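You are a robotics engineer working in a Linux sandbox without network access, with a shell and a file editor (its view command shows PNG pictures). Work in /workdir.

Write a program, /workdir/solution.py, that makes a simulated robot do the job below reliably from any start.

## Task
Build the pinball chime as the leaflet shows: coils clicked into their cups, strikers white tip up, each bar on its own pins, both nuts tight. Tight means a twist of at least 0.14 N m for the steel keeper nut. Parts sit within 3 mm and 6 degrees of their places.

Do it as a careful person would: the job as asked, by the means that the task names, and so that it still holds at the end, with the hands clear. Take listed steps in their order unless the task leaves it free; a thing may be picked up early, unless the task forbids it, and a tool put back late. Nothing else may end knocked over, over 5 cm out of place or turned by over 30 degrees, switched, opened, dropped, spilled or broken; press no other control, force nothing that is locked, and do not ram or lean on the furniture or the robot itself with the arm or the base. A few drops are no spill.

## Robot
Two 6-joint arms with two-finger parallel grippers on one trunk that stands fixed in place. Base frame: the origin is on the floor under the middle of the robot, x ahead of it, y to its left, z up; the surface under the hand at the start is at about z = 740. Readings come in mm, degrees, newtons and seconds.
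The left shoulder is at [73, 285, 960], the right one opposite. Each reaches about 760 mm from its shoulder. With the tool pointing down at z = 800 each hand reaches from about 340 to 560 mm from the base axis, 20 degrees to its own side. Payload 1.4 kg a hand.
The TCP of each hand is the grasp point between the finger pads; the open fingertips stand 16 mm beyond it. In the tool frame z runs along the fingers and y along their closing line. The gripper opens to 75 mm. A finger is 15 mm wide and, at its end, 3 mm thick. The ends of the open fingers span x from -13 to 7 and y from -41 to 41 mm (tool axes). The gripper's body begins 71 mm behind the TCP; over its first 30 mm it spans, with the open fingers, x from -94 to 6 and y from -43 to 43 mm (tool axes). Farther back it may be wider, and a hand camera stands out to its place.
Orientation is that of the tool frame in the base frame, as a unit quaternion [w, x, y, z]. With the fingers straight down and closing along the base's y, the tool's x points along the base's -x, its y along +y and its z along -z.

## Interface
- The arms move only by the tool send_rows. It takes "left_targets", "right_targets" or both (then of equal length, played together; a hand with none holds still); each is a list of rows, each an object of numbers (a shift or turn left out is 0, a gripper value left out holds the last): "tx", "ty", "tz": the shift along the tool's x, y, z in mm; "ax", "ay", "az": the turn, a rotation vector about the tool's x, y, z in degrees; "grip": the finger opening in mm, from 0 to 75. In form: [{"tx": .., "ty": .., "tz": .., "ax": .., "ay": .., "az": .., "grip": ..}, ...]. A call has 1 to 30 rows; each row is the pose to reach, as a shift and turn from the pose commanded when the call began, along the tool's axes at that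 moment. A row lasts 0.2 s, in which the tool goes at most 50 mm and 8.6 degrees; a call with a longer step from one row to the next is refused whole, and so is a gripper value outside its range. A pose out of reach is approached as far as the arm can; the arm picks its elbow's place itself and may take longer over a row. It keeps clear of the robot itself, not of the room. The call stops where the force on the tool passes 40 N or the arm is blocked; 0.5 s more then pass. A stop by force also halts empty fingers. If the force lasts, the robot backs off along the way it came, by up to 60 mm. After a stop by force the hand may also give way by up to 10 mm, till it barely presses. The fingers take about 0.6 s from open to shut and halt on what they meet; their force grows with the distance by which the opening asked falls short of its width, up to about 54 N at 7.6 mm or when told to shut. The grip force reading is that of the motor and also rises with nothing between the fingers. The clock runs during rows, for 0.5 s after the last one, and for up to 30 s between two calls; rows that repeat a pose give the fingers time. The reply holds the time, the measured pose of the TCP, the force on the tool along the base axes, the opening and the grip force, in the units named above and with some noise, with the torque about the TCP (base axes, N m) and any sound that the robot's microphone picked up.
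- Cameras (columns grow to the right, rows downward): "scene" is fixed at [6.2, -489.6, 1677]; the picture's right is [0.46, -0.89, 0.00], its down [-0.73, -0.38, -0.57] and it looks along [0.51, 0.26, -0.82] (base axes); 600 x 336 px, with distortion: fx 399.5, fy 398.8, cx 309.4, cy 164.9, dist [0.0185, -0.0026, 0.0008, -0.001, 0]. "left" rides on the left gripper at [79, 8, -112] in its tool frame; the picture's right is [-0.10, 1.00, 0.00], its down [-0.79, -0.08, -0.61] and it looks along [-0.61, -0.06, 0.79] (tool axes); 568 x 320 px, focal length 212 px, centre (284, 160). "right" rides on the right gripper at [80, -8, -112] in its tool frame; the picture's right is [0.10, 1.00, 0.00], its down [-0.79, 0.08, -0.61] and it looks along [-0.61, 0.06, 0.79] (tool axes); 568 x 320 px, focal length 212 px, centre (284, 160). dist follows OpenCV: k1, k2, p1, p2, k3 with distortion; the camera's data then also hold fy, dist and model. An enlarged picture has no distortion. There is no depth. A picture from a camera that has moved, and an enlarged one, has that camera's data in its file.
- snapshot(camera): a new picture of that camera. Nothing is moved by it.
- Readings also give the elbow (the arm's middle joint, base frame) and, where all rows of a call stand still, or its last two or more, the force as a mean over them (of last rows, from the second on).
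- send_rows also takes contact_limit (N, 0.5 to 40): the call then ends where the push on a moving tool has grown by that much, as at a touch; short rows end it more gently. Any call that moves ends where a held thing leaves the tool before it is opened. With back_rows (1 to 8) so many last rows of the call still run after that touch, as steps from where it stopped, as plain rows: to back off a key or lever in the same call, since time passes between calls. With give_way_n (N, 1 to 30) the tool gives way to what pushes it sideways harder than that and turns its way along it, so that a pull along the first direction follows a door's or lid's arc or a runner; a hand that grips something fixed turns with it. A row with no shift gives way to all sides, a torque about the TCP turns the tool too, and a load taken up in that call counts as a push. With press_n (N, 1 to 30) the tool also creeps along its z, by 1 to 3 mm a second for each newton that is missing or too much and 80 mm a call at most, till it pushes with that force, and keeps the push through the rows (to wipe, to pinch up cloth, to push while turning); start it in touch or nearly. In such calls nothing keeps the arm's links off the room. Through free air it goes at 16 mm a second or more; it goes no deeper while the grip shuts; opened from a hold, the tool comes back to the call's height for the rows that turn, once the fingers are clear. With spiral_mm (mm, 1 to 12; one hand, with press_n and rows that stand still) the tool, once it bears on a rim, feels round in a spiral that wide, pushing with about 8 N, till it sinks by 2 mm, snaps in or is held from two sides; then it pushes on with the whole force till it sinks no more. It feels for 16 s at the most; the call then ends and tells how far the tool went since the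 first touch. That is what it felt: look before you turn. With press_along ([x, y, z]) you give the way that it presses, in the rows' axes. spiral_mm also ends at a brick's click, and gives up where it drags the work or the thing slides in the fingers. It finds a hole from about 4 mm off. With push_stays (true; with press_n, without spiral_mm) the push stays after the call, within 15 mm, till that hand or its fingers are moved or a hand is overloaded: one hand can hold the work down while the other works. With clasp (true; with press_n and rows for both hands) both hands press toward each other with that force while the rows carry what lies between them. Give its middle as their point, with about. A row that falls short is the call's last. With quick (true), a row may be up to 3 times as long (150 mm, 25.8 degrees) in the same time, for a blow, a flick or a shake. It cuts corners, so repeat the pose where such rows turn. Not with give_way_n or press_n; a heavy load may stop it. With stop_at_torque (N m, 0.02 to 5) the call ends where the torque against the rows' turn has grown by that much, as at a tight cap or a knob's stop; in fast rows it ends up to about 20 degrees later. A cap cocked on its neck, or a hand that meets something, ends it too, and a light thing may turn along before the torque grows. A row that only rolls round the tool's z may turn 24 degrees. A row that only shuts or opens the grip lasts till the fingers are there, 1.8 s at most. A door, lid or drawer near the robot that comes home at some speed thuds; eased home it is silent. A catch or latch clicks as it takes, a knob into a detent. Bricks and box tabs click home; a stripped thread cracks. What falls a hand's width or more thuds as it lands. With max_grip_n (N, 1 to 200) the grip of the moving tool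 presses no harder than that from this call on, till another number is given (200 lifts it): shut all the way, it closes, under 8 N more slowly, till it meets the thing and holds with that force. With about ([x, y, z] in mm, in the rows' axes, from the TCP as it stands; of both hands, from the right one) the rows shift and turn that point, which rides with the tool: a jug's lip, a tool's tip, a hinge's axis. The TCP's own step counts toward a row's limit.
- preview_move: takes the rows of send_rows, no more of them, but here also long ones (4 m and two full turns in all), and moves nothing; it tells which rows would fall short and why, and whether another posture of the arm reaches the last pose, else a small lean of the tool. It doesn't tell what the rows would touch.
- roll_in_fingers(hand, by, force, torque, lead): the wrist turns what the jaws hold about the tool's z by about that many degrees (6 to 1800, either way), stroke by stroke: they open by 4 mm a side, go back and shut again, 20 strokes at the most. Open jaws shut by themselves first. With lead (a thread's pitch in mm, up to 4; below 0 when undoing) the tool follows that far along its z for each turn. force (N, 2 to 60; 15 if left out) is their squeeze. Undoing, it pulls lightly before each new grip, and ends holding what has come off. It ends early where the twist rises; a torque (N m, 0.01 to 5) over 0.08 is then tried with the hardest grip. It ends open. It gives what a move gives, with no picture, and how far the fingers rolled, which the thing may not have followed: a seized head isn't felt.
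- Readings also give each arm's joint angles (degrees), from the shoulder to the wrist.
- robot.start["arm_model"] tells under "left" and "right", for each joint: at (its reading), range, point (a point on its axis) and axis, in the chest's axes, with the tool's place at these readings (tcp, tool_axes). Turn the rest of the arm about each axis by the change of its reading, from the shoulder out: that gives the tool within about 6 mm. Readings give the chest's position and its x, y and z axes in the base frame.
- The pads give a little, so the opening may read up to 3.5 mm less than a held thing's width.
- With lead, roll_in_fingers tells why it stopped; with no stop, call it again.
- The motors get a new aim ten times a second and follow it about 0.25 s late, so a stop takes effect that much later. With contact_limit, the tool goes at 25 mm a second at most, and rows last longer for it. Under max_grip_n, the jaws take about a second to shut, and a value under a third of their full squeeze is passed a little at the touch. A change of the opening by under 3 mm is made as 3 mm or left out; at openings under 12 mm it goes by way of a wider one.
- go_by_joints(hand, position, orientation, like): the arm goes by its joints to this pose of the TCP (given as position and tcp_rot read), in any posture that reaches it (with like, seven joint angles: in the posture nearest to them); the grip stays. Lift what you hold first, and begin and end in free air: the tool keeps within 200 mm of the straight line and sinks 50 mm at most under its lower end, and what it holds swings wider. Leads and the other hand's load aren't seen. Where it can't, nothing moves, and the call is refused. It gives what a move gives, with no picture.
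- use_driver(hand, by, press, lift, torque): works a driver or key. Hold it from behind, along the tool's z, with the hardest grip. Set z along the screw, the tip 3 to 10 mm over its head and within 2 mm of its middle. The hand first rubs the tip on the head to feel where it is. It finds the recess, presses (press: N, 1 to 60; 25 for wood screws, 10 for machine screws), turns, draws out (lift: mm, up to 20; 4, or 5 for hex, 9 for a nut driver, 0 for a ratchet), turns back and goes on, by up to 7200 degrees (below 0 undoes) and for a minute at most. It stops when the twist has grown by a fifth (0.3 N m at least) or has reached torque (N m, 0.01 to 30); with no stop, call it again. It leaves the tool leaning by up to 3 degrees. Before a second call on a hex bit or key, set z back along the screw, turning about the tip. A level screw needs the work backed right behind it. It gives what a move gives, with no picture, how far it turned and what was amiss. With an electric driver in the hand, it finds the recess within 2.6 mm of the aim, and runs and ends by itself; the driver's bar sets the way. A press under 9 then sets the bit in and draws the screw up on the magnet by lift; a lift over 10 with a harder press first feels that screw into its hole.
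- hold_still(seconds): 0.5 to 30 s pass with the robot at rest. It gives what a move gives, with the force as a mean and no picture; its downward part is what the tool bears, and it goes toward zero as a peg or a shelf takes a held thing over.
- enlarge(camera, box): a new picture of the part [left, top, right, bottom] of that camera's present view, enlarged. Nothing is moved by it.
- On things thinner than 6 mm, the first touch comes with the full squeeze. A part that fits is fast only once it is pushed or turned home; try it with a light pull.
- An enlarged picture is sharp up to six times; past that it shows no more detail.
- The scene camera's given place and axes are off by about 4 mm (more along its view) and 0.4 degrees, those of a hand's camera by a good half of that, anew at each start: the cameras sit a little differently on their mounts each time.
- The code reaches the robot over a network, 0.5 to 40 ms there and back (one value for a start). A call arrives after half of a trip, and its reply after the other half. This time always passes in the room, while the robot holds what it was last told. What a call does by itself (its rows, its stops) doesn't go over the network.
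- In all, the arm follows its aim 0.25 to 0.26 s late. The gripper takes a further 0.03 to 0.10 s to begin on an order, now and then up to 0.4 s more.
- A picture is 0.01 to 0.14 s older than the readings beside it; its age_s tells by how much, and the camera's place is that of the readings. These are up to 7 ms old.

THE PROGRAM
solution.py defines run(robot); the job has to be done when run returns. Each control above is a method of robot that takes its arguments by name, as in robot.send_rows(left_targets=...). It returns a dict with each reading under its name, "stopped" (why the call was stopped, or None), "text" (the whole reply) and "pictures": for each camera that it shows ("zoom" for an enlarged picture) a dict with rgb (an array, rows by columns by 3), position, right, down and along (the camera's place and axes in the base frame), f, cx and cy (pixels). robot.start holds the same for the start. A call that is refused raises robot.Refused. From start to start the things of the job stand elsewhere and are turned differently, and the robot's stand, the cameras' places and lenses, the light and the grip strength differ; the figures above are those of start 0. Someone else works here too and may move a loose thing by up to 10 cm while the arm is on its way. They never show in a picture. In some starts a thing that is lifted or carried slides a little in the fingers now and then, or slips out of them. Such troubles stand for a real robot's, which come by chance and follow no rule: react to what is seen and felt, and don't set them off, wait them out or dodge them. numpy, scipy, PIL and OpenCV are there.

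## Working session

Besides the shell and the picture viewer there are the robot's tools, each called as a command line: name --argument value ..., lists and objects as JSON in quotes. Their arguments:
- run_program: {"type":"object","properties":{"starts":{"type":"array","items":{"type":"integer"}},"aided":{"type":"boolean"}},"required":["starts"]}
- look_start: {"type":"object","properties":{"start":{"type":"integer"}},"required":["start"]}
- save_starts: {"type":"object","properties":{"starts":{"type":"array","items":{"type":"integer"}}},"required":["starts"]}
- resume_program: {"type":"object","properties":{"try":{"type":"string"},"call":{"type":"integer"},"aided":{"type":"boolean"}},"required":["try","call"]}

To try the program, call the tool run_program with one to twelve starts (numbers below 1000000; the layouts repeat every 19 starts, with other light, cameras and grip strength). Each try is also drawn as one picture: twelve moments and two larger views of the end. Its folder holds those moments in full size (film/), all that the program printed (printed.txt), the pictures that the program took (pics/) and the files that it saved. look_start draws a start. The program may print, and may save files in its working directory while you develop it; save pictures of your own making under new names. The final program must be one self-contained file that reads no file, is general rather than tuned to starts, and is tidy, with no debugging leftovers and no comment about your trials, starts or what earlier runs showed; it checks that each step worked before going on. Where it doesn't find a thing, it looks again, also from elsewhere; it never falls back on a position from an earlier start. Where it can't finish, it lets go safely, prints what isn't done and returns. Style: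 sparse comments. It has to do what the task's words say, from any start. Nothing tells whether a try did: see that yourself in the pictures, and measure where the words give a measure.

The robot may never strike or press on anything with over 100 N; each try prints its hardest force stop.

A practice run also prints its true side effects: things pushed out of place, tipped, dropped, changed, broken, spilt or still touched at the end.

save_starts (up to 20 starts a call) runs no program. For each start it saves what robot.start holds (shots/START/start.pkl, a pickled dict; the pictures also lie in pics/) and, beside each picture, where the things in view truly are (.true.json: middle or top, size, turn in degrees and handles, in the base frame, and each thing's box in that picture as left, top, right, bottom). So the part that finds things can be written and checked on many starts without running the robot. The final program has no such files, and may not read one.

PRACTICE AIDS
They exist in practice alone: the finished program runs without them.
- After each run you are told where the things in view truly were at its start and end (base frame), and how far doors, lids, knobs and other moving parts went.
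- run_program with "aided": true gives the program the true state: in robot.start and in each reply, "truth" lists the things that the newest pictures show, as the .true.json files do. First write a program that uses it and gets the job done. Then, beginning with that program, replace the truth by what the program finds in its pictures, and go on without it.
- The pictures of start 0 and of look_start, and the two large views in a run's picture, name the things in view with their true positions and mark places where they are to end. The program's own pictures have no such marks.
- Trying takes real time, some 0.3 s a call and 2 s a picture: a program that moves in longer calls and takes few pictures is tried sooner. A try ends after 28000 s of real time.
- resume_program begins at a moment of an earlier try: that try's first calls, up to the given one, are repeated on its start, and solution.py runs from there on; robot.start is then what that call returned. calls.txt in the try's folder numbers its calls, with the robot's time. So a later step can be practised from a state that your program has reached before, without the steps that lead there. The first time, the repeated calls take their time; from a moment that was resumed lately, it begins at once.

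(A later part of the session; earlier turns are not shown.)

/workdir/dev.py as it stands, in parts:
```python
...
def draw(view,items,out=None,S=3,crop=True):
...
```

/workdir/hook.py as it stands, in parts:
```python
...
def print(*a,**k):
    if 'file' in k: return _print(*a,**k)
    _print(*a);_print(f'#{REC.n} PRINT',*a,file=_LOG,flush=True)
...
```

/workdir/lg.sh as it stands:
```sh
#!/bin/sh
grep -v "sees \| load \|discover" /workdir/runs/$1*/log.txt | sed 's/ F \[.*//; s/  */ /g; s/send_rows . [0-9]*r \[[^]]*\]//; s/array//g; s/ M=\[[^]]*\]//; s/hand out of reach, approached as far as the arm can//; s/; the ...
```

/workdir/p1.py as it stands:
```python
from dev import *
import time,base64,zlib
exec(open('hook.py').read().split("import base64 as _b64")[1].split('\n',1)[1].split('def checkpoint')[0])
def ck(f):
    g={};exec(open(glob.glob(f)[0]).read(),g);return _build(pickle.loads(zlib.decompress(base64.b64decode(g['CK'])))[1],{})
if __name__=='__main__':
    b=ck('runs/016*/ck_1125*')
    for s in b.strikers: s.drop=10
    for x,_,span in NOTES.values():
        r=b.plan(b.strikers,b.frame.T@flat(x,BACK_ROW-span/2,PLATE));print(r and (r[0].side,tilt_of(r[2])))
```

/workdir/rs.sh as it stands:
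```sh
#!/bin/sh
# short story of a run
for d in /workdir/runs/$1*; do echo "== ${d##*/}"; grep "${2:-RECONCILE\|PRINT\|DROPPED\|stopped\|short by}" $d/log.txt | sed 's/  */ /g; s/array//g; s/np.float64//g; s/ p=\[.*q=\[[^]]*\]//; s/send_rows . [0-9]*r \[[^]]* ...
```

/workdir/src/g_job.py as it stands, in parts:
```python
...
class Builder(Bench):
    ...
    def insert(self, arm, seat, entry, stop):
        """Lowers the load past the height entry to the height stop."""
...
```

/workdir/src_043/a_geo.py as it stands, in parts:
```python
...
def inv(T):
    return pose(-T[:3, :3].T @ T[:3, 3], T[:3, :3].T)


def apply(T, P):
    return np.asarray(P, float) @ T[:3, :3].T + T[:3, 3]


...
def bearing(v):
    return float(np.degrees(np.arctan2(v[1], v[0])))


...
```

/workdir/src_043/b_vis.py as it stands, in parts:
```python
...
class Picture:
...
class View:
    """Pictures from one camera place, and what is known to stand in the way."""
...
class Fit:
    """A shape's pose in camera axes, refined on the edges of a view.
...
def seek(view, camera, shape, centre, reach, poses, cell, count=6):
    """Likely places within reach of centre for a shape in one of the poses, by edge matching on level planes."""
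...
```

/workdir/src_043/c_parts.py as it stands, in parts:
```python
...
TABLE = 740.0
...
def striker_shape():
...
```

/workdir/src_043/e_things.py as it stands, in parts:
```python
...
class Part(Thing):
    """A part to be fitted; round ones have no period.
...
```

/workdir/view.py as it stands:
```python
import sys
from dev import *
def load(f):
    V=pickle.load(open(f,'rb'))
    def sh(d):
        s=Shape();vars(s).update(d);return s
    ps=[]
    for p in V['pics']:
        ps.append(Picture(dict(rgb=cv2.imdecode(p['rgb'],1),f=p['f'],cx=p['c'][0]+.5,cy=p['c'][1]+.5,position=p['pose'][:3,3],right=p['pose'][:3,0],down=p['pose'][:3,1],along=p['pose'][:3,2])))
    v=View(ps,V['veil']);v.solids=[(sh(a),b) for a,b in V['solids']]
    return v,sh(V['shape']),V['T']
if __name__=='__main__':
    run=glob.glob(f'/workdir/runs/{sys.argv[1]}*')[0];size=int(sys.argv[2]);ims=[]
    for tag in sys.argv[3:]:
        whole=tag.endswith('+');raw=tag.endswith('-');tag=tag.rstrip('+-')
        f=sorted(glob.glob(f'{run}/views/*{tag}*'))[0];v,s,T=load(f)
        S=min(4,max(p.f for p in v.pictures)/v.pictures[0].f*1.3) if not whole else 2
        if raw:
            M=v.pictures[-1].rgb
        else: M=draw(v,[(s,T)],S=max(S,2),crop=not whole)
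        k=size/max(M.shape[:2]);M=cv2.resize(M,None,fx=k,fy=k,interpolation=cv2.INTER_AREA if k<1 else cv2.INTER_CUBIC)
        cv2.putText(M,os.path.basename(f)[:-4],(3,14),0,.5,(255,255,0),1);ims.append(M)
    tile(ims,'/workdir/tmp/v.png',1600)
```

run_program --starts '[139,168,169,170,171,172,173,174,175,176,178,179]' --aided true

```text
start 139: the program ran to its end; ended at 1538 s after 1228 calls; force stops 0; side effects: none; picture: runs/043_start139/film.png
truly, at the start (base frame, mm): chime frame middle [493.0, 93.0, 784.0], turned -83.0 degrees; chime striker middle [547.0, -97.0, 773.0], turned -81.0 degrees; long chime bar middle [568.0, 355.0, 756.0], turned -55.0 degrees; chime striker middle [557.0, -158.0, 773.0], turned -81.0 degrees; medium chime bar middle [492.0, 463.0, 756.0], turned -55.0 degrees; chime striker middle [566.0, -219.0, 773.0], turned -81.0 degrees; short chime bar middle [530.0, 409.0, 756.0], turned -55.0 degrees; red keeper strip middle [329.0, 250.0, 756.0], turned -81.0 degrees; chime coil middle [614.0, -84.0, 781.0], turned -81.0 degrees; chime coil middle [624.0, -148.0, 781.0], turned -81.0 degrees; chime coil middle [634.0, -211.0, 781.0], turned -81.0 degrees; steel keeper nut middle [487.0, -134.0, 768.0], turned -81.0 degrees; steel keeper nut middle [498.0, -203.0, 768.0], turned -81.0 degrees; keeper rest middle [329.0, 250.0, 747.0], turned 9.0 degrees; chime bar rest middle [530.0, 409.0, 747.0], turned -55.0 degrees; chime parts block middle [557.0, -158.0, 750.0], turned -81.0 degrees
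truly, at the end (base frame, mm): chime frame middle [492.0, 93.0, 784.0], turned -84.0 degrees; chime striker middle [480.0, 148.0, 774.0], turned -61.0 degrees; long chime bar middle [480.0, 147.0, 808.0], turned -84.0 degrees; medium chime bar middle [490.0, 93.0, 808.0], turned -84.0 degrees; chime striker middle [501.0, 38.0, 774.0], turned -54.0 degrees; short chime bar middle [501.0, 38.0, 808.0], turned -84.0 degrees; red keeper strip middle [531.0, 97.0, 815.0], turned -84.0 degrees; chime coil middle [479.0, 148.0, 766.0], turned -35.0 degrees; chime coil middle [491.0, 93.0, 766.0], turned -4.0 degrees; chime coil middle [502.0, 38.0, 766.0], turned -82.0 degrees; steel keeper nut middle [521.0, 197.0, 824.0], turned -95.0 degrees; steel keeper nut middle [543.0, -2.0, 824.0], turned -115.0 degrees; keeper rest middle [329.0, 250.0, 747.0], turned 9.0 degrees; chime bar rest middle [530.0, 409.0, 747.0], turned -55.0 degrees; chime parts block middle [557.0, -158.0, 750.0], turned -81.0 degrees
left nut: tightened with 0.23 N m
right nut: tightened with 0.22 N m
DONE

start 168: the program ran to its end; ended at 1404 s after 1138 calls; force stops 0; side effects: none; picture: runs/043_start168/film.png
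truly, at the start (base frame, mm): chime frame middle [466.0, 66.0, 784.0], turned -82.0 degrees; chime striker middle [567.0, -137.0, 773.0], turned -95.0 degrees; long chime bar middle [414.0, 320.0, 756.0], turned -64.0 degrees; chime striker middle [561.0, -198.0, 773.0], turned -95.0 degrees; medium chime bar middle [356.0, 439.0, 756.0], turned -64.0 degrees; chime striker middle [556.0, -260.0, 773.0], turned -95.0 degrees; short chime bar middle [385.0, 379.0, 756.0], turned -64.0 degrees; red keeper strip middle [297.0, 202.0, 756.0], turned -78.0 degrees; chime coil middle [634.0, -141.0, 781.0], turned -95.0 degrees; chime coil middle [629.0, -204.0, 781.0], turned -95.0 degrees; chime coil middle [623.0, -268.0, 781.0], turned -95.0 degrees; steel keeper nut middle [499.0, -158.0, 768.0], turned -95.0 degrees; steel keeper nut middle [493.0, -228.0, 768.0], turned -95.0 degrees; keeper rest middle [297.0, 202.0, 747.0], turned 12.0 degrees; chime bar rest middle [385.0, 379.0, 747.0], turned -64.0 degrees; chime parts block middle [561.0, -198.0, 750.0], turned -95.0 degrees
truly, at the end (base frame, mm): chime frame middle [466.0, 66.0, 784.0], turned -82.0 degrees; long chime bar middle [451.0, 120.0, 808.0], turned -82.0 degrees; medium chime bar middle [465.0, 66.0, 808.0], turned -82.0 degrees; chime striker middle [451.0, 121.0, 774.0], turned -53.0 degrees; short chime bar middle [477.0, 12.0, 808.0], turned -82.0 degrees; red keeper strip middle [506.0, 72.0, 815.0], turned -82.0 degrees; chime coil middle [451.0, 121.0, 766.0], turned -11.0 degrees; chime coil middle [478.0, 11.0, 766.0], turned -98.0 degrees; chime coil middle [464.0, 66.0, 766.0], turned -78.0 degrees; steel keeper nut middle [491.0, 171.0, 824.0], turned -103.0 degrees; steel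 keeper nut middle [520.0, -27.0, 824.0], turned -115.0 degrees; keeper rest middle [297.0, 202.0, 747.0], turned 12.0 degrees; chime bar rest middle [385.0, 379.0, 747.0], turned -64.0 degrees; chime parts block middle [561.0, -198.0, 750.0], turned -95.0 degrees
Trying again: the coil was lost from sight.
left nut: tightened with 0.27 N m
right nut: tightened with 0.21 N m
DONE

start 169: the program ran to its end; ended at 1602 s after 1310 calls; force stops 0; side effects: none; picture: runs/043_start169/film.png
truly, at the start (base frame, mm): chime frame middle [495.0, 98.0, 784.0], turned -79.0 degrees; chime striker middle [524.0, -99.0, 773.0], turned -78.0 degrees; long chime bar middle [479.0, 363.0, 756.0], turned -77.0 degrees; chime striker middle [536.0, -159.0, 773.0], turned -78.0 degrees; medium chime bar middle [450.0, 491.0, 756.0], turned -77.0 degrees; chime striker middle [549.0, -220.0, 773.0], turned -78.0 degrees; short chime bar middle [464.0, 427.0, 756.0], turned -77.0 degrees; red keeper strip middle [325.0, 254.0, 756.0], turned -82.0 degrees; chime coil middle [590.0, -83.0, 781.0], turned -78.0 degrees; chime coil middle [603.0, -146.0, 781.0], turned -78.0 degrees; chime coil middle [616.0, -208.0, 781.0], turned -78.0 degrees; steel keeper nut middle [466.0, -138.0, 768.0], turned -78.0 degrees; steel keeper nut middle [480.0, -207.0, 768.0], turned -78.0 degrees; chime bar rest middle [464.0, 427.0, 747.0], turned -77.0 degrees; keeper rest middle [325.0, 254.0, 747.0], turned 8.0 degrees; chime parts block middle [536.0, -159.0, 750.0], turned -78.0 degrees
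truly, at the end (base frame, mm): chime frame middle [495.0, 98.0, 784.0], turned -80.0 degrees; long chime bar middle [477.0, 151.0, 808.0], turned -79.0 degrees; medium chime bar middle [493.0, 97.0, 808.0], turned -79.0 degrees; chime striker middle [509.0, 43.0, 774.0], turned -59.0 degrees; short chime bar middle [509.0, 43.0, 808.0], turned -79.0 degrees; red keeper strip middle [534.0, 104.0, 815.0], turned -80.0 degrees; chime coil middle [478.0, 151.0, 766.0], turned -14.0 degrees; chime coil middle [494.0, 97.0, 766.0], turned 8.0 degrees; chime coil middle [509.0, 43.0, 766.0], turned -70.0 degrees; steel keeper nut middle [516.0, 203.0, 824.0], turned -96.0 degrees; steel keeper nut middle [553.0, 6.0, 824.0], turned -70.0 degrees; keeper rest middle [325.0, 254.0, 747.0], turned 8.0 degrees; chime bar rest middle [464.0, 427.0, 747.0], turned -77.0 degrees; chime parts block middle [536.0, -159.0, 750.0], turned -78.0 degrees
left nut: tightened with 0.28 N m
Trying again: the nut was lost from sight.
right nut: tightened with 0.25 N m
DONE

start 170: the program ran to its end; ended at 1418 s after 1153 calls; force stops 0; side effects: none; picture: runs/043_start170/film.png
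truly, at the start (base frame, mm): chime frame middle [466.0, 74.0, 784.0], turned -78.0 degrees; chime striker middle [488.0, -134.0, 773.0], turned -78.0 degrees; long chime bar middle [523.0, 298.0, 756.0], turned -56.0 degrees; chime striker middle [501.0, -195.0, 773.0], turned -78.0 degrees; medium chime bar middle [450.0, 409.0, 756.0], turned -56.0 degrees; chime striker middle [513.0, -256.0, 773.0], turned -78.0 degrees; short chime bar middle [486.0, 354.0, 756.0], turned -56.0 degrees; red keeper strip middle [297.0, 214.0, 756.0], turned -84.0 degrees; chime coil middle [555.0, -119.0, 781.0], turned -78.0 degrees; chime coil middle [568.0, -181.0, 781.0], turned -78.0 degrees; chime coil middle [580.0, -244.0, 781.0], turned -78.0 degrees; steel keeper nut middle [430.0, -174.0, 768.0], turned -78.0 degrees; steel keeper nut middle [444.0, -242.0, 768.0], turned -78.0 degrees; keeper rest middle [297.0, 214.0, 747.0], turned 6.0 degrees; chime parts block middle [501.0, -195.0, 750.0], turned -78.0 degrees; chime bar rest middle [486.0, 354.0, 747.0], turned -56.0 degrees
truly, at the end (base frame, mm): chime frame middle [466.0, 74.0, 784.0], turned -78.0 degrees; chime striker middle [447.0, 127.0, 774.0], turned -61.0 degrees; long chime bar middle [447.0, 127.0, 808.0], turned -78.0 degrees; medium chime bar middle [463.0, 73.0, 808.0], turned -78.0 degrees; short chime bar middle [480.0, 20.0, 808.0], turned -78.0 degrees; red keeper strip middle [504.0, 82.0, 815.0], turned -78.0 degrees; chime coil middle [447.0, 127.0, 766.0], turned -61.0 degrees; chime coil middle [464.0, 73.0, 766.0], turned -59.0 degrees; chime coil middle [481.0, 20.0, 766.0], turned -76.0 degrees; steel keeper nut middle [484.0, 180.0, 824.0], turned -79.0 degrees; steel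 keeper nut middle [525.0, -16.0, 824.0], turned -89.0 degrees; keeper rest middle [297.0, 214.0, 747.0], turned 6.0 degrees; chime bar rest middle [486.0, 354.0, 747.0], turned -56.0 degrees; chime parts block middle [501.0, -195.0, 750.0], turned -78.0 degrees
left nut: tightened with 0.26 N m
right nut: tightened with 0.24 N m
DONE

start 171: the program ran to its end; ended at 515 s after 454 calls; force stops 0; side effects: none; picture: runs/043_start171/film.png
truly, at the start (base frame, mm): chime frame middle [532.0, -278.0, 784.0], turned -123.0 degrees; chime striker middle [443.0, -456.0, 773.0], turned -118.0 degrees; long chime bar middle [678.0, -70.0, 756.0], turned -124.0 degrees; chime striker middle [414.0, -511.0, 773.0], turned -118.0 degrees; medium chime bar middle [752.0, 39.0, 756.0], turned -124.0 degrees; chime striker middle [385.0, -565.0, 773.0], turned -118.0 degrees; short chime bar middle [715.0, -15.0, 756.0], turned -124.0 degrees; red keeper strip middle [503.0, -62.0, 756.0], turned -124.0 degrees; chime coil middle [504.0, -486.0, 781.0], turned -118.0 degrees; chime coil middle [474.0, -543.0, 781.0], turned -118.0 degrees; chime coil middle [444.0, -599.0, 781.0], turned -118.0 degrees; steel keeper nut middle [373.0, -449.0, 768.0], turned -118.0 degrees; steel keeper nut middle [340.0, -511.0, 768.0], turned -118.0 degrees; keeper rest middle [503.0, -62.0, 747.0], turned -34.0 degrees; chime parts block middle [414.0, -511.0, 750.0], turned -118.0 degrees
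truly, at the end (base frame, mm): chime frame middle [532.0, -278.0, 784.0], turned -123.0 degrees; chime striker middle [557.0, -227.0, 774.0], turned -99.0 degrees; long chime bar middle [678.0, -70.0, 756.0], turned -124.0 degrees; chime striker middle [412.0, -207.0, 745.0], turned 9.0 degrees; medium chime bar middle [752.0, 39.0, 756.0], turned -124.0 degrees; chime striker middle [530.0, -277.0, 774.0], turned -76.0 degrees; short chime bar middle [715.0, -15.0, 756.0], turned -124.0 degrees; red keeper strip middle [503.0, -62.0, 756.0], turned -124.0 degrees; chime coil middle [557.0, -227.0, 766.0], turned -118.0 degrees; chime coil middle [531.0, -277.0, 766.0], turned -130.0 degrees; chime coil middle [504.0, -327.0, 766.0], turned -103.0 degrees; steel keeper nut middle [373.0, -449.0, 768.0], turned -118.0 degrees; steel keeper nut middle [340.0, -511.0, 768.0], turned -118.0 degrees; keeper rest middle [503.0, -62.0, 747.0], turned -34.0 degrees; chime bar rest middle [715.0, -15.0, 747.0], turned -124.0 degrees; chime parts block middle [414.0, -511.0, 750.0], turned -118.0 degrees
Trying again: the striker was lost from sight.
ss(f"no hand can take the {parts[0].name} to its place")
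<run_path>.Hopeless: no hand can take the striker to its place

start 172: the program ran to its end; ended at 1359 s after 1114 calls; force stops 0; side effects: none; picture: runs/043_start172/film.png
truly, at the start (base frame, mm): chime frame middle [466.0, 74.0, 784.0], turned -78.0 degrees; chime striker middle [549.0, -115.0, 773.0], turned -76.0 degrees; long chime bar middle [436.0, 284.0, 756.0], turned -97.0 degrees; chime striker middle [564.0, -175.0, 773.0], turned -76.0 degrees; medium chime bar middle [453.0, 415.0, 756.0], turned -97.0 degrees; chime striker middle [579.0, -235.0, 773.0], turned -76.0 degrees; short chime bar middle [444.0, 349.0, 756.0], turned -97.0 degrees; red keeper strip middle [297.0, 202.0, 756.0], turned -78.0 degrees; chime coil middle [614.0, -96.0, 781.0], turned -76.0 degrees; chime coil middle [630.0, -158.0, 781.0], turned -76.0 degrees; chime coil middle [645.0, -221.0, 781.0], turned -76.0 degrees; steel keeper nut middle [492.0, -157.0, 768.0], turned -76.0 degrees; steel keeper nut middle [509.0, -225.0, 768.0], turned -76.0 degrees; keeper rest middle [297.0, 202.0, 747.0], turned 12.0 degrees; chime bar rest middle [444.0, 349.0, 747.0], turned -97.0 degrees
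truly, at the end (base frame, mm): chime frame middle [466.0, 74.0, 784.0], turned -78.0 degrees; chime striker middle [447.0, 127.0, 774.0], turned -61.0 degrees; long chime bar middle [448.0, 126.0, 808.0], turned -78.0 degrees; medium chime bar middle [465.0, 73.0, 808.0], turned -78.0 degrees; short chime bar middle [480.0, 20.0, 808.0], turned -78.0 degrees; red keeper strip middle [505.0, 81.0, 815.0], turned -79.0 degrees; chime coil middle [448.0, 127.0, 766.0], turned -68.0 degrees; chime coil middle [464.0, 73.0, 766.0], turned -77.0 degrees; chime coil middle [481.0, 19.0, 766.0], turned -66.0 degrees; steel keeper nut middle [485.0, 180.0, 824.0], turned -102.0 degrees; steel keeper nut middle [525.0, -16.0, 824.0], turned -82.0 degrees; keeper rest middle [297.0, 202.0, 747.0], turned 12.0 degrees; chime bar rest middle [444.0, 349.0, 747.0], turned -97.0 degrees; chime parts block middle [564.0, -175.0, 750.0], turned -76.0 degrees
left nut: tightened with 0.25 N m
right nut: tightened with 0.23 N m
DONE

start 173: the program ran to its end; ended at 1564 s after 1265 calls; force stops 0; side effects: none; picture: runs/043_start173/film.png
truly, at the start (base frame, mm): chime frame middle [502.0, 109.0, 784.0], turned -78.0 degrees; chime striker middle [542.0, -95.0, 773.0], turned -77.0 degrees; long chime bar middle [476.0, 335.0, 756.0], turned -48.0 degrees; chime striker middle [556.0, -155.0, 773.0], turned -77.0 degrees; medium chime bar middle [388.0, 433.0, 756.0], turned -48.0 degrees; chime striker middle [569.0, -216.0, 773.0], turned -77.0 degrees; short chime bar middle [432.0, 384.0, 756.0], turned -48.0 degrees; red keeper strip middle [332.0, 238.0, 756.0], turned -78.0 degrees; chime coil middle [608.0, -78.0, 781.0], turned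 -77.0 degrees; chime coil middle [622.0, -141.0, 781.0], turned -77.0 degrees; chime coil middle [636.0, -203.0, 781.0], turned -77.0 degrees; steel keeper nut middle [485.0, -136.0, 768.0], turned -77.0 degrees; steel keeper nut middle [500.0, -204.0, 768.0], turned -77.0 degrees; keeper rest middle [332.0, 238.0, 747.0], turned 12.0 degrees; chime bar rest middle [432.0, 384.0, 747.0], turned -48.0 degrees; chime parts block middle [556.0, -155.0, 750.0], turned -77.0 degrees
truly, at the end (base frame, mm): chime frame middle [501.0, 109.0, 784.0], turned -79.0 degrees; chime striker middle [483.0, 162.0, 774.0], turned -57.0 degrees; long chime bar middle [482.0, 162.0, 808.0], turned -79.0 degrees; medium chime bar middle [500.0, 108.0, 808.0], turned -79.0 degrees; chime striker middle [515.0, 55.0, 774.0], turned -49.0 degrees; short chime bar middle [515.0, 55.0, 808.0], turned -79.0 degrees; red keeper strip middle [540.0, 116.0, 815.0], turned -79.0 degrees; chime coil middle [483.0, 162.0, 766.0], turned -14.0 degrees; chime coil middle [499.0, 108.0, 766.0], turned 7.0 degrees; chime coil middle [516.0, 55.0, 766.0], turned -66.0 degrees; steel keeper nut middle [520.0, 215.0, 824.0], turned -93.0 degrees; steel keeper nut middle [559.0, 19.0, 824.0], turned -90.0 degrees; keeper rest middle [332.0, 238.0, 747.0], turned 12.0 degrees; chime bar rest middle [432.0, 384.0, 747.0], turned -48.0 degrees; chime parts block middle [556.0, -155.0, 750.0], turned -77.0 degrees
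left nut: tightened with 0.23 N m
right nut: tightened with 0.22 N m
DONE

start 174: the program ran to its end; ended at 1599 s after 1268 calls; force stops 0; side effects: none; picture: runs/043_start174/film.png
truly, at the start (base frame, mm): chime frame middle [502.0, 109.0, 784.0], turned -78.0 degrees; chime striker middle [530.0, -99.0, 773.0], turned -80.0 degrees; long chime bar middle [565.0, 353.0, 756.0], turned -69.0 degrees; chime striker middle [541.0, -160.0, 773.0], turned -80.0 degrees; medium chime bar middle [517.0, 476.0, 756.0], turned -69.0 degrees; chime striker middle [552.0, -221.0, 773.0], turned -80.0 degrees; short chime bar middle [541.0, 415.0, 756.0], turned -69.0 degrees; red keeper strip middle [343.0, 300.0, 756.0], turned -84.0 degrees; chime coil middle [596.0, -85.0, 781.0], turned -80.0 degrees; chime coil middle [608.0, -148.0, 781.0], turned -80.0 degrees; chime coil middle [620.0, -211.0, 781.0], turned -80.0 degrees; steel keeper nut middle [471.0, -138.0, 768.0], turned -80.0 degrees; steel keeper nut middle [484.0, -207.0, 768.0], turned -80.0 degrees; keeper rest middle [343.0, 300.0, 747.0], turned 6.0 degrees; chime bar rest middle [541.0, 415.0, 747.0], turned -69.0 degrees
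truly, at the end (base frame, mm): chime frame middle [501.0, 109.0, 784.0], turned -78.0 degrees; chime striker middle [484.0, 162.0, 774.0], turned -47.0 degrees; long chime bar middle [484.0, 162.0, 808.0], turned -78.0 degrees; medium chime bar middle [500.0, 108.0, 808.0], turned -78.0 degrees; chime striker middle [516.0, 55.0, 774.0], turned -72.0 degrees; short chime bar middle [517.0, 55.0, 808.0], turned -78.0 degrees; red keeper strip middle [539.0, 117.0, 815.0], turned -79.0 degrees; chime coil middle [483.0, 163.0, 766.0], turned -14.0 degrees; chime coil middle [500.0, 109.0, 766.0], turned 6.0 degrees; chime coil middle [516.0, 55.0, 766.0], turned -85.0 degrees; steel keeper nut middle [520.0, 215.0, 824.0], turned -94.0 degrees; steel keeper nut middle [560.0, 19.0, 824.0], turned -97.0 degrees; keeper rest middle [343.0, 300.0, 747.0], turned 6.0 degrees; chime bar rest middle [541.0, 415.0, 747.0], turned -69.0 degrees; chime parts block middle [541.0, -160.0, 750.0], turned -80.0 degrees
Trying again: the short bar was lost from sight.
left nut: tightened with 0.26 N m
right nut: tightened with 0.22 N m
DONE

start 175: the program ran to its end; ended at 1518 s after 1215 calls; force stops 0; side effects: none; picture: runs/043_start175/film.png
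truly, at the start (base frame, mm): chime frame middle [502.0, 109.0, 784.0], turned -78.0 degrees; chime striker middle [590.0, -110.0, 773.0], turned -97.0 degrees; long chime bar middle [573.0, 357.0, 756.0], turned -54.0 degrees; chime striker middle [583.0, -171.0, 773.0], turned -97.0 degrees; medium chime bar middle [495.0, 464.0, 756.0], turned -54.0 degrees; chime striker middle [575.0, -233.0, 773.0], turned -97.0 degrees; short chime bar middle [534.0, 410.0, 756.0], turned -54.0 degrees; red keeper strip middle [340.0, 301.0, 756.0], turned -73.0 degrees; chime coil middle [658.0, -116.0, 781.0], turned -97.0 degrees; chime coil middle [650.0, -179.0, 781.0], turned -97.0 degrees; chime coil middle [643.0, -243.0, 781.0], turned -97.0 degrees; steel keeper nut middle [522.0, -129.0, 768.0], turned -97.0 degrees; steel keeper nut middle [514.0, -198.0, 768.0], turned -97.0 degrees; keeper rest middle [340.0, 301.0, 747.0], turned 17.0 degrees; chime bar rest middle [534.0, 410.0, 747.0], turned -54.0 degrees
truly, at the end (base frame, mm): chime frame middle [501.0, 109.0, 784.0], turned -79.0 degrees; chime striker middle [483.0, 162.0, 774.0], turned -78.0 degrees; long chime bar middle [483.0, 162.0, 808.0], turned -79.0 degrees; medium chime bar middle [499.0, 109.0, 808.0], turned -79.0 degrees; chime striker middle [515.0, 55.0, 774.0], turned -67.0 degrees; short chime bar middle [515.0, 55.0, 808.0], turned -78.0 degrees; red keeper strip middle [539.0, 117.0, 815.0], turned -79.0 degrees; chime coil middle [483.0, 162.0, 766.0], turned -25.0 degrees; chime coil middle [499.0, 109.0, 766.0], turned 32.0 degrees; chime coil middle [516.0, 55.0, 766.0], turned -86.0 degrees; steel keeper nut middle [521.0, 215.0, 824.0], turned -99.0 degrees; steel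 keeper nut middle [560.0, 19.0, 824.0], turned -131.0 degrees; keeper rest middle [340.0, 301.0, 747.0], turned 17.0 degrees; chime bar rest middle [534.0, 410.0, 747.0], turned -54.0 degrees; chime parts block middle [583.0, -171.0, 750.0], turned -97.0 degrees
Trying again: the parts block was lost from sight.
Trying again: the coil was lost from sight.
left nut: tightened with 0.24 N m
right nut: tightened with 0.25 N m
DONE

start 176: the program ran to its end; ended at 1465 s after 1177 calls; force stops 0; side effects: none; picture: runs/043_start176/film.png
truly, at the start (base frame, mm): chime frame middle [487.0, 80.0, 784.0], turned -95.0 degrees; chime striker middle [524.0, -99.0, 773.0], turned -78.0 degrees; long chime bar middle [497.0, 362.0, 756.0], turned -55.0 degrees; chime striker middle [536.0, -159.0, 773.0], turned -78.0 degrees; medium chime bar middle [420.0, 470.0, 756.0], turned -55.0 degrees; chime striker middle [549.0, -220.0, 773.0], turned -78.0 degrees; short chime bar middle [459.0, 416.0, 756.0], turned -55.0 degrees; red keeper strip middle [333.0, 240.0, 756.0], turned -84.0 degrees; chime coil middle [590.0, -83.0, 781.0], turned -78.0 degrees; chime coil middle [603.0, -146.0, 781.0], turned -78.0 degrees; chime coil middle [616.0, -208.0, 781.0], turned -78.0 degrees; steel keeper nut middle [466.0, -138.0, 768.0], turned -78.0 degrees; steel keeper nut middle [480.0, -207.0, 768.0], turned -78.0 degrees; keeper rest middle [333.0, 240.0, 747.0], turned 6.0 degrees; chime bar rest middle [459.0, 416.0, 747.0], turned -55.0 degrees
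truly, at the end (base frame, mm): chime frame middle [486.0, 80.0, 784.0], turned -95.0 degrees; chime striker middle [484.0, 136.0, 774.0], turned -56.0 degrees; long chime bar middle [483.0, 136.0, 808.0], turned -94.0 degrees; chime striker middle [485.0, 80.0, 774.0], turned -60.0 degrees; medium chime bar middle [484.0, 80.0, 808.0], turned -94.0 degrees; short chime bar middle [486.0, 23.0, 808.0], turned -95.0 degrees; red keeper strip middle [525.0, 77.0, 815.0], turned -95.0 degrees; chime coil middle [484.0, 136.0, 766.0], turned -24.0 degrees; chime coil middle [485.0, 80.0, 766.0], turned -14.0 degrees; chime coil middle [486.0, 23.0, 766.0], turned -97.0 degrees; steel keeper nut middle [535.0, 176.0, 824.0], turned -95.0 degrees; steel keeper nut middle [518.0, -23.0, 824.0], turned -112.0 degrees; keeper rest middle [333.0, 240.0, 747.0], turned 6.0 degrees; chime bar rest middle [459.0, 416.0, 747.0], turned -55.0 degrees; chime parts block middle [536.0, -159.0, 750.0], turned -78.0 degrees
left nut: tightened with 0.29 N m
right nut: tightened with 0.28 N m
DONE

start 178: the program ran to its end; ended at 1617 s after 1339 calls; force stops 0; side effects: none; picture: runs/043_start178/film.png
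truly, at the start (base frame, mm): chime frame middle [495.0, 105.0, 784.0], turned -65.0 degrees; chime striker middle [545.0, -103.0, 773.0], turned -89.0 degrees; long chime bar middle [446.0, 328.0, 756.0], turned -100.0 degrees; chime striker middle [546.0, -165.0, 773.0], turned -89.0 degrees; medium chime bar middle [468.0, 458.0, 756.0], turned -100.0 degrees; chime striker middle [547.0, -227.0, 773.0], turned -89.0 degrees; short chime bar middle [457.0, 393.0, 756.0], turned -100.0 degrees; red keeper strip middle [332.0, 238.0, 756.0], turned -78.0 degrees; chime coil middle [613.0, -100.0, 781.0], turned -89.0 degrees; chime coil middle [614.0, -164.0, 781.0], turned -89.0 degrees; chime coil middle [615.0, -228.0, 781.0], turned -89.0 degrees; steel keeper nut middle [481.0, -131.0, 768.0], turned -89.0 degrees; steel keeper nut middle [482.0, -201.0, 768.0], turned -89.0 degrees; keeper rest middle [332.0, 238.0, 747.0], turned 12.0 degrees; chime bar rest middle [457.0, 393.0, 747.0], turned -100.0 degrees
truly, at the end (base frame, mm): chime frame middle [494.0, 106.0, 784.0], turned -65.0 degrees; long chime bar middle [464.0, 153.0, 808.0], turned -65.0 degrees; medium chime bar middle [492.0, 105.0, 808.0], turned -65.0 degrees; short chime bar middle [521.0, 56.0, 808.0], turned -65.0 degrees; red keeper strip middle [529.0, 123.0, 815.0], turned -65.0 degrees; chime coil middle [464.0, 154.0, 766.0], turned -19.0 degrees; chime coil middle [492.0, 105.0, 766.0], turned 5.0 degrees; chime coil middle [521.0, 57.0, 766.0], turned -69.0 degrees; steel keeper nut middle [488.0, 213.0, 824.0], turned -98.0 degrees; steel keeper nut middle [572.0, 32.0, 824.0], turned -115.0 degrees; keeper rest middle [332.0, 238.0, 747.0], turned 12.0 degrees; chime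 bar rest middle [457.0, 393.0, 747.0], turned -100.0 degrees; chime parts block middle [546.0, -165.0, 750.0], turned -89.0 degrees
Trying again: the long bar was lost from sight.
Trying again: the long bar was lost from sight.
Trying again: the nut did not come down tight.
left nut: tightened with 0.28 N m
right nut: tightened with 0.22 N m
DONE

start 179: the program ran to its end; ended at 1925 s after 1458 calls; force stops 0; side effects: none; picture: runs/043_start179/film.png
truly, at the start (base frame, mm): chime frame middle [502.0, 103.0, 784.0], turned -80.0 degrees; chime striker middle [536.0, -98.0, 773.0], turned -85.0 degrees; long chime bar middle [446.0, 328.0, 756.0], turned -114.0 degrees; chime striker middle [542.0, -160.0, 773.0], turned -85.0 degrees; medium chime bar middle [499.0, 449.0, 756.0], turned -114.0 degrees; chime striker middle [548.0, -222.0, 773.0], turned -85.0 degrees; short chime bar middle [472.0, 388.0, 756.0], turned -114.0 degrees; red keeper strip middle [332.0, 238.0, 756.0], turned -78.0 degrees; chime coil middle [604.0, -90.0, 781.0], turned -85.0 degrees; chime coil middle [610.0, -154.0, 781.0], turned -85.0 degrees; chime coil middle [616.0, -217.0, 781.0], turned -85.0 degrees; steel keeper nut middle [474.0, -131.0, 768.0], turned -85.0 degrees; steel keeper nut middle [480.0, -201.0, 768.0], turned -85.0 degrees; keeper rest middle [332.0, 238.0, 747.0], turned 12.0 degrees; chime bar rest middle [472.0, 388.0, 747.0], turned -114.0 degrees
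truly, at the end (base frame, mm): chime frame middle [502.0, 103.0, 784.0], turned -81.0 degrees; chime striker middle [486.0, 157.0, 774.0], turned -73.0 degrees; long chime bar middle [485.0, 156.0, 808.0], turned -80.0 degrees; medium chime bar middle [501.0, 102.0, 808.0], turned -80.0 degrees; short chime bar middle [515.0, 48.0, 808.0], turned -81.0 degrees; red keeper strip middle [541.0, 109.0, 815.0], turned -81.0 degrees; chime coil middle [486.0, 157.0, 766.0], turned -19.0 degrees; chime coil middle [500.0, 103.0, 766.0], turned -8.0 degrees; chime coil middle [515.0, 48.0, 766.0], turned -86.0 degrees; steel keeper nut middle [525.0, 208.0, 824.0], turned -100.0 degrees; steel keeper nut middle [558.0, 11.0, 824.0], turned 13.0 degrees; keeper rest middle [332.0, 238.0, 747.0], turned 12.0 degrees; chime bar rest middle [472.0, 388.0, 747.0], turned -114.0 degrees; chime parts block middle [542.0, -160.0, 750.0], turned -85.0 degrees
left nut: tightened with 0.22 N m
Trying again: the nut was lost from sight.
Trying again: the nut was lost from sight.
right nut: tightened with 0.21 N m
DONE
```

```bash
cd /workdir && ./lg.sh 043_start171 200 | tail -42 | grep -v "^ *File\|~~~\|\^\^\^" | head -24; ls runs/043_start171/ck*; ./rs.sh 043_start17[4589] "PRINT Try\|stopped\|TRUTH.*\(9[0-9]\|8[0-9]\|4[0-9]\)$\|MISSED" 170 9
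```

```text
 #392 TRUTH chime striker [ 530. -277. 774.] -76.0 0
 #396 RESULT striker [-0.85 0.15 0.55 -0.01 0.01 0. ]
CHECKPOINT 396 striker t 430.2 real 360 
#396 PLAN striker [ 413.65 -500.07 766.88] right merit 0.78 tilt 90 [-8. 0. 46.] VIA (([ 415.07, -227.44, 745.5 ]), 90, 100) 18.5 s
 #412 wait
 #426 TRUTH chime striker [ 410. -207. 854.] 9.0 92
 #440 TRUTH chime striker [ 412. -207. 745.] 9.0 90
 #441 PUT tilt -1 heading -259
 #451 CANDS striker 170 ['0.67/0.58 l90 [470. -72. 746.]', '0.64/0.57 l90 [466. -78. 746.]', '0.56/0.49 l90 [ 354. -130. 747.]'] truth []
 #454 CANDS striker 18 ['0.67/0.58 l90 [474. -63. 747.]', '0.67/0.58 l90 [474. -63. 747.]', '0.57/0.56 l90 [467. -75. 747.]', '0.63/0.50 l90 [475. -63. 747.]'] truth []
Traceback (most recent call last):
<run_path>.Hopeless: no hand can take the striker to its place

#454 PRINT ss(f"no hand can take the {parts[0].name} to its place")
runs/043_start171/ck_0084_survey.txt
runs/043_start171/ck_0137_coil.txt
runs/043_start171/ck_0198_coil.txt
runs/043_start171/ck_0258_coil.txt
runs/043_start171/ck_0312_striker.txt
runs/043_start171/ck_0396_striker.txt
== 043_start174
 #669 t=739.5  stopped in row 5 (left hand): the held thing left the tool; the commanded pose is now the measured one 
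#669 PRINT Trying again: the short bar was lost from sight.
 #969 t=1144.3  stopped in row 3 (left hand): the torque grew by the amount asked; the commanded pose is now the measured one 
 #1208 t=1513.2  stopped in row 3 (left hand): the torque grew by the amount asked; the commanded pose is now the measured one 
== 043_start175
 #180 MISSED parts block [(0.53, 287), (0.53, 287), (0.53, 287), (0.2, 155), (0.53, 288), (0.35, 304), (0.17, 132), (0.13, 153)]
 #183 MISSED parts block [(0.53, 288), (0.53, 288), (0.53, 288), (0.2, 155), (0.53, 288), (0.35, 304), (0.19, 131), (0.15, 163)]
#183 PRINT Trying again: the parts block was lost from sight.
 #197 MISSED coil [(0.05, 123), (0.08, 124), (0.12, 114), (0.08, 123), (0.08, 117), (0.08, 124), (0.08, 115), (0.06, 123)]
 #200 MISSED coil [(0.06, 123), (0.08, 124), (0.13, 115), (0.07, 123), (0.08, 120), (0.08, 124), (0.05, 103), (0.06, 120)]
#200 PRINT Trying again: the coil was lost from sight.
 #950 t=1120.9  stopped in row 4 (left hand): the torque grew by the amount asked; the commanded pose is now the measured one 
 #1200 t=1496.7  stopped in row 4 (left hand): the torque grew by the amount asked; the commanded pose is now the measured one 
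== 043_start178
 #513 t=586.4  stopped in row 7 (left hand): the held thing left the tool; the commanded pose is now the measured one 
#513 PRINT Trying again: the long bar was lost from sight.
 #555 MISSED long bar [(0.48, 77), (0.41, 131), (0.46, 124), (0.38, 140), (0.37, 76), (0.33, 64), (0.46, 80), (0.34, 59)]
 #578 MISSED long bar [(0.49, 78), (0.51, 78), (0.52, 74), (0.48, 78), (0.53, 71), (0.34, 54), (0.39, 67), (0.5, 70)]
 #581 MISSED long bar [(0.47, 78), (0.47, 78), (0.34, 132), (0.32, 78), (0.36, 62), (0.49, 61), (0.34, 66), (0.4, 64)]
#581 PRINT Trying again: the long bar was lost from sight.
 #1016 t=1157.6  stopped in row 3 (left hand): the torque grew by the amount asked; the commanded pose is now the measured one 
#1027 PRINT Trying again: the nut did not come down tight.
 #1055 t=1203.8  stopped in row 2 (left hand): the torque grew by the amount asked; the commanded pose is now the measured one 
== 043_start179
 #929 t=1124.9  stopped in row 4 (left hand): the torque grew by the amount asked; the commanded pose is now the measured one 
 #963 TRUTH steel keeper nut [522. -87. 770.] -109.0 45
 #963 t=1170.6  stopped in row 8 (right hand): the held thing left the tool; the commanded pose is now the measured one 
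#963 PRINT Trying again: the nut was lost from sight.
 #1012 TRUTH steel keeper nut [345. -47. 750.] -47.0 90
 #1012 t=1243.7  stopped in row 10 (right hand): the held thing left the tool; the commanded pose is now the measured one 
#1013 PRINT Trying again: the nut was lost from sight.
 #1071 TRUTH steel keeper nut [386. -1. 750.] 30.0 90
 #1390 t=1830.7  stopped in row 12 (left hand): the torque grew by the amount asked; the commanded pose is now the measured one 
```

```bash
cd /workdir && cat q8.py tmp/mc.py | head -70
```

```text
from p1 import *
def fresh(b):
    old=Arm.__init__;Arm.__init__=lambda *a:None
    class R: start={}
    try: n=Builder(R)
    finally: Arm.__init__=old
    for t,u in zip(b.things,n.things):
        for k,v in vars(u).items():
            if k not in('bed','place','riders','level'): setattr(t,k,v)
    migrate(b)
    for a in b.arms: a.parked=None
    return b
def dry(b):
    out=[]
    for name,parts,seat,*h in b.steps():
        if len(out)<len(b.fitted) and 0: continue
        parts=[p for p in parts if p not in b.fitted];s=''
        try:
            for _ in range(3):
                t=time.time();p,w,spot=b.plan(parts,raised(b.frame.T@seat,parts[0].drop))
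                s+=f"{w.arm.side[0]}{tilt_of(inv(flat(0,0,0,p.way))@w.hold):.0f}:{w.merit:.1f}"+(f'({time.time()-t:.0f}s)' if time.time()-t>5 else '')
                if spot is None: break
                s+=f'>{spot[:2,3].round()}{yaw_of(spot):.0f}>';p.level=TABLE;p.set_on(None,spot)
        except Hopeless: s+='NONE';p=parts[0]
        p.set_on(b.frame,raised(seat,h[2]));b.fitted.append(p)
        if p.kind=='nut':
            try: r=b.plan_strokes(p);s+=f'/{r[0].side[0]}{r[1]},{r[2]-r[3]:.0f}'
            except Hopeless: s+='/NONE'
        out.append(s)
    return ' '.join(out)
if __name__=='__main__':
    for a in sys.argv[1:]:
        print(a,dry(fresh(ck(f'runs/{a}/ck_*survey*'))),flush=True)
import sys;sys.path.insert(0,'/workdir')
from q8 import *
from multiprocessing import Pool
runs=sorted(glob.glob('runs/031_*'))
def one(seed):
    rng=np.random.default_rng(seed);run=runs[seed%len(runs)]
    b=fresh(ck(run+'/ck_*survey*'));steps=list(b.steps());kind=sys.argv[1]
    k={'coil':0,'striker':3,'nut':10}[kind]+int(rng.integers(2))
    for name,parts,seat,*h in steps[:k]:
        p=[p for p in parts if p not in b.fitted][0];p.set_on(b.frame,raised(seat,h[2]));b.fitted.append(p)
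    name,parts,seat,*h=steps[k];p=[p for p in parts if p not in b.fitted][0];c=p.T[:3,3];p.set_on(None,None)
    cloud=b.cloud(p);p.own=p.rests[-1].shape
    while True:
        x=c+np.r_[rng.normal(0,50,2),0];x[2]=TABLE+BLOCK_TOP*b.on_block(x)
        T=flat(*x,rng.uniform(0,360))@p.on_side
        P=apply(T,p.own.cloud());hi=cloud[cloud[:,2]>x[2]+1]
        if cKDTree(hi[:,:2]).query(P[:,:2])[0].min()>3: break
    p.set_on(None,T);t=time.time();s=f'{run[-3:]} {x.round()} '
    try:
        for _ in range(5):
            q,w,spot=b.plan([p],raised(b.frame.T@seat,p.drop))
            s+=f"{w.arm.side[0]}{tilt_of(w.hold):.0f}:{w.merit:.2f} "
            if spot is None: break
            s+=f'>{spot[:2,3].round()}{"L" if lying(spot) else ""} ';p.set_on(None,spot)
            if not lying(spot): p.own=p.upright
    except Hopeless: s+='NONE'
    return s+f' {time.time()-t:.0f}s'
if __name__=='__main__':
    for r in Pool(4).map(one,range(int(sys.argv[2]))): print(r)
```

```bash
cd /workdir && grep -v discover runs/043_start171/log.txt | sed 's/  */ /g; s/array//g; s/ F \[.*//; s/send_rows . [0-9]*r \[[^]]*\]//; s/ M=.*q=\[[^]]*\]//' | awk '/CHECKPOINT 312/{f=1} f' | grep -v "sees frame\|sees parts\|OFFSET" | cut -c1-170 | head -22; python3 view.py 043_start171 700 0454_close+; grep -n "#44[0-9]\|#45[0-9]" runs/043_start171/log.txt | grep discover | cut -c1-200
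```

```text
CHECKPOINT 312 striker t 337.3 real 292 {'send_rows': 104, 'hold_still': 35, 'enlarge': 42, 'snapshot': 17}
#312 PLAN striker [ 419.54 -503.63 745.27] right merit 0.81 tilt 8 [-1.11 0. 53.92] None 0.6 s
 #317 r sees striker 0.73 n=67 d=[-0. -0.16 0.03 -0.01 0.01 -0. ] at [ 418.99 -505.4 746.02 -0.51 -0.26 -117.23]
 #321 r sees striker 0.75 n=67 d=[ 0.01 -0.04 0.09 -0.03 0.01 0. ] at [ 419.08 -504.82 745.67 -0.49 -0.15 -117.11]
 #325 r sees striker 0.89 n=67 d=[ 0.01 0.14 -0.01 -0.03 -0.02 0. ] at [ 419.25 -504.49 745.34 -0.39 -0.11 -117.12]
 #329 r sees striker 0.89 n=68 d=[ 0.01 -0.03 0.02 -0.03 -0.01 0. ] at [ 419.38 -504.34 745.23 -0.25 -0.08 -117.09]
 #333 r sees striker 0.82 n=68 d=[ 0.02 0.06 -0.02 -0.03 -0. -0. ] at [ 419.61 -504.39 745.13 -0.33 -0.02 -117.16]
 #337 r sees striker 0.84 n=29 d=[-0.8 -0.09 -0.01 -0.02 -0.15 0. ] at [ 419.65 -504.1 745.22 -0.39 -0.11 -117.12]
 #339 t=367.3  p=[411.0, -508.0, 892.6] F=[-0.1, -0.7, 0.6] stopped in row 8 (right hand): the held thing left the tool; the commanded pose is now the measured one 
#339 PRINT Trying again: the striker was lost from sight.
 #340 TRUTH chime striker [ 429. -525. 766.] -134.0 90
 #342 wait
 #349 CANDS striker 170 ['0.64/0.58 l90 [ 434. -518. 767.]', '0.62/0.09 l90 [ 559. -331. 745.]', '0.55/0.00 l0 [ 342. -504. 774.]'] truth []
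 #352 CANDS striker 18 ['0.76/0.72 l89 [ 434. -519. 767.]', '0.76/0.72 l89 [ 434. -519. 767.]', '0.63/0.57 l89 [ 435. -520. 764.]', '0.63/0.57 l89 [ 435. -520. 764.]'] tr
 #352 r sees striker 0.76 n=94 d=None at [ 413.65 -500.07 766.88 33.6 84.69 -33.96]
#352 PLAN striker [ 391.15 -560.01 745.42] right merit 0.81 tilt 8 [-1.11 0. 53.92] None 0.5 s
 #356 r sees striker 0.77 n=67 d=[-0.05 -0.12 0.02 -0.01 0. 0. ] at [ 391.29 -559.97 745.86 -0.36 -0.28 -117.19]
 #360 r sees striker 0.69 n=67 d=[-0.03 -0.14 0.11 -0.02 0.01 0. ] at [ 391.43 -559.33 745.73 -0.27 -0.09 -116.97]
 #364 r sees striker 0.91 n=67 d=[-0.03 0.08 0.04 -0.03 0.03 0. ] at [ 391.27 -559.57 745.33 -0.28 -0.02 -117.02]
 #368 r sees striker 0.81 n=26 d=[-0.23 0.04 -0. -0.03 -0.05 -0. ] at [ 391.37 -559.39 745.5 -0.31 -0.18 -116.95]
 #371 TRUTH chime striker [ 530. -279. 868.] -76.0 1
 #374 load striker True 0.87 n=50 d=[ 0.01 -0.11 0.03 -0.36 -0.01 -0. ] y=[-1.29 0.17 4.94]
251:  #454 discover ['striker'] ['0.65/0.65', '0.64/0.63', '0.67/0.58', '0.67/0.58', '0.67/0.58', '0.64/0.57', '0.57/0.56', '0.56/0.55'] []
```

View /workdir/tmp/v.png

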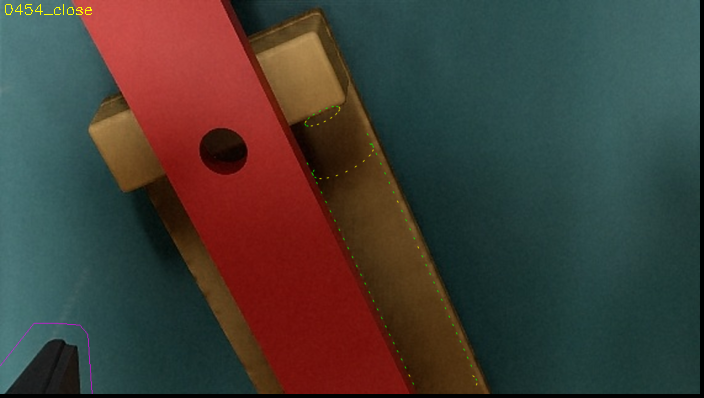

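```bash
cd /workdir && ls runs/043_start171/pics | grep png | tail -10 | tr '\n' ' '; python3 - <<'E'
import glob,cv2,numpy as np
fs=sorted(glob.glob('/workdir/runs/043_start171/pics/*.png'))[-8:]
ims=[cv2.imread(f) for f in fs]
o=np.vstack([np.hstack([ims[1],ims[3],ims[5]]),np.hstack([ims[2],ims[4],ims[6]])])
cv2.imwrite('/workdir/tmp/v.png',cv2.resize(o,None,fx=.8,fy=.8,interpolation=cv2.INTER_AREA))
E
```

```text
476_zoom.png 477_right.png 489_right.png 490_zoom.png 491_zoom.png 492_zoom.png 493_zoom.png 494_zoom.png 495_zoom.png 498_zoom.png 
```

View /workdir/tmp/v.png

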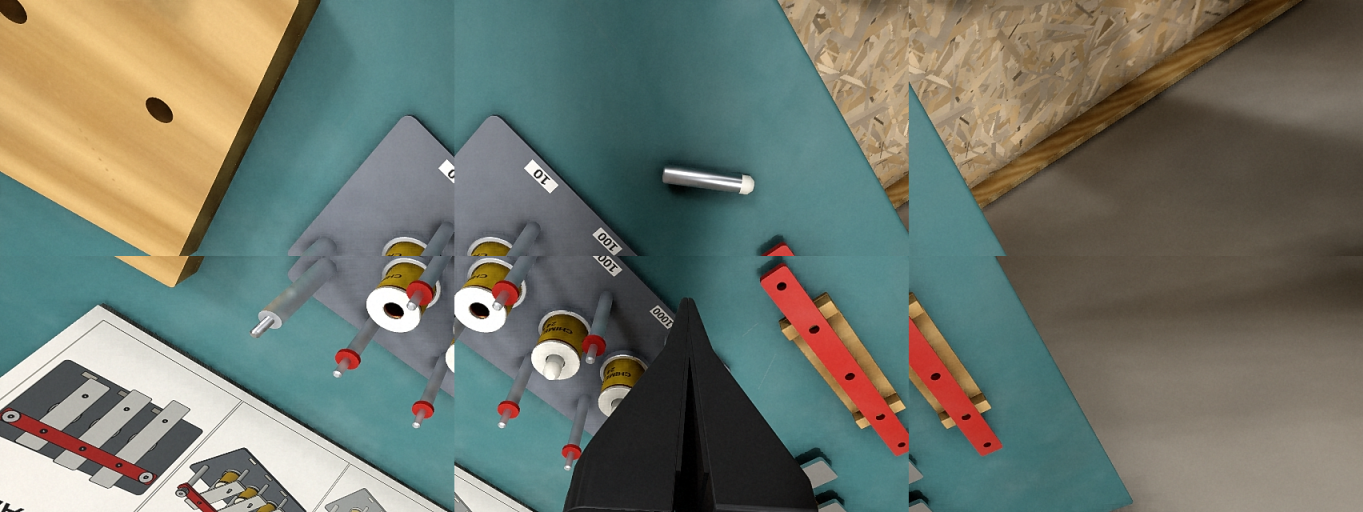

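```bash
cd /workdir && cat > tmp/n4.py <<'E'
import sys,json; sys.path.insert(0,'/workdir')
from dev import *
part=Part("striker", "striker", striker_shape(), TABLE + 5, 11, (46, 8), 30)
ps=[]
for f in sorted(glob.glob('/workdir/runs/043_start171/pics/*.png'))[-8:-1]:
    d=json.load(open(f[:-3]+'json'));d['rgb']=cv2.imread(f)[...,::-1].copy();ps.append(Picture(d))
v=View(ps);cam=ps[0].pose;rest=[r for r in part.rests if r.level==TABLE and len(r.poses)>1][0]
res=[]
for c,reach in (((415,-205,740),170),((415,-205,740),30)):
  for T in seek(v,cam,rest.shape,np.array(c,float),reach,rest.poses,1.5):
    f=Fit(v,rest.shape,inv(cam)@T,(2,6,6,6,1,.01),6,part.middle);print(reach,apply(T,part.middle),round(bearing(T[:3,2])),'->',apply(cam@f.T,part.middle),round(bearing((cam@f.T)[:3,2])),round(f.score,2),round(f.whole,2));res.append(f)
M=draw(v,[(rest.shape,res[6].T)],S=10,crop=True);cv2.imwrite('/workdir/tmp/v.png',M[...,::-1] if 0 else M)
E
python3 tmp/n4.py
```

```text
170 [ 406.  -202.   745.5] 100 -> [ 405.15 -202.58  745.86] 94 0.48 0.44
170 [ 407.5 -209.5  745.5] -80 -> [ 408.97 -210.33  745.99] -79 0.48 0.37
170 [320.5 -46.  745.5] 150 -> [319.87 -47.07 745.11] 147 0.64 0.62
170 [460.  -80.5 745.5] -120 -> [463.22 -78.55 746.3 ] -123 0.71 0.71
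170 [ 413.5 -200.5  745.5] 110 -> [ 409.79 -202.07  747.56] 107 0.51 0.49
170 [ 496.  -308.5  745.5] -20 -> [ 496.32 -308.11  745.9 ] -16 0.47 0.46
30 [ 406.  -202.   745.5] 100 -> [ 405.15 -202.58  745.86] 94 0.48 0.44
30 [ 407.5 -209.5  745.5] -80 -> [ 408.97 -210.33  745.99] -79 0.48 0.37
30 [ 413.5 -200.5  745.5] 110 -> [ 409.79 -202.07  747.56] 107 0.51 0.49
30 [ 407.5 -194.5  745.5] 110 -> [ 408.6  -194.17  745.56] 109 0.38 0.33
30 [ 415.  -208.   745.5] -70 -> [ 413.41 -209.67  745.65] -75 0.42 0.4
30 [ 400.  -196.   745.5] 80 -> [ 403.48 -201.91  745.02] 88 0.45 0.27
```

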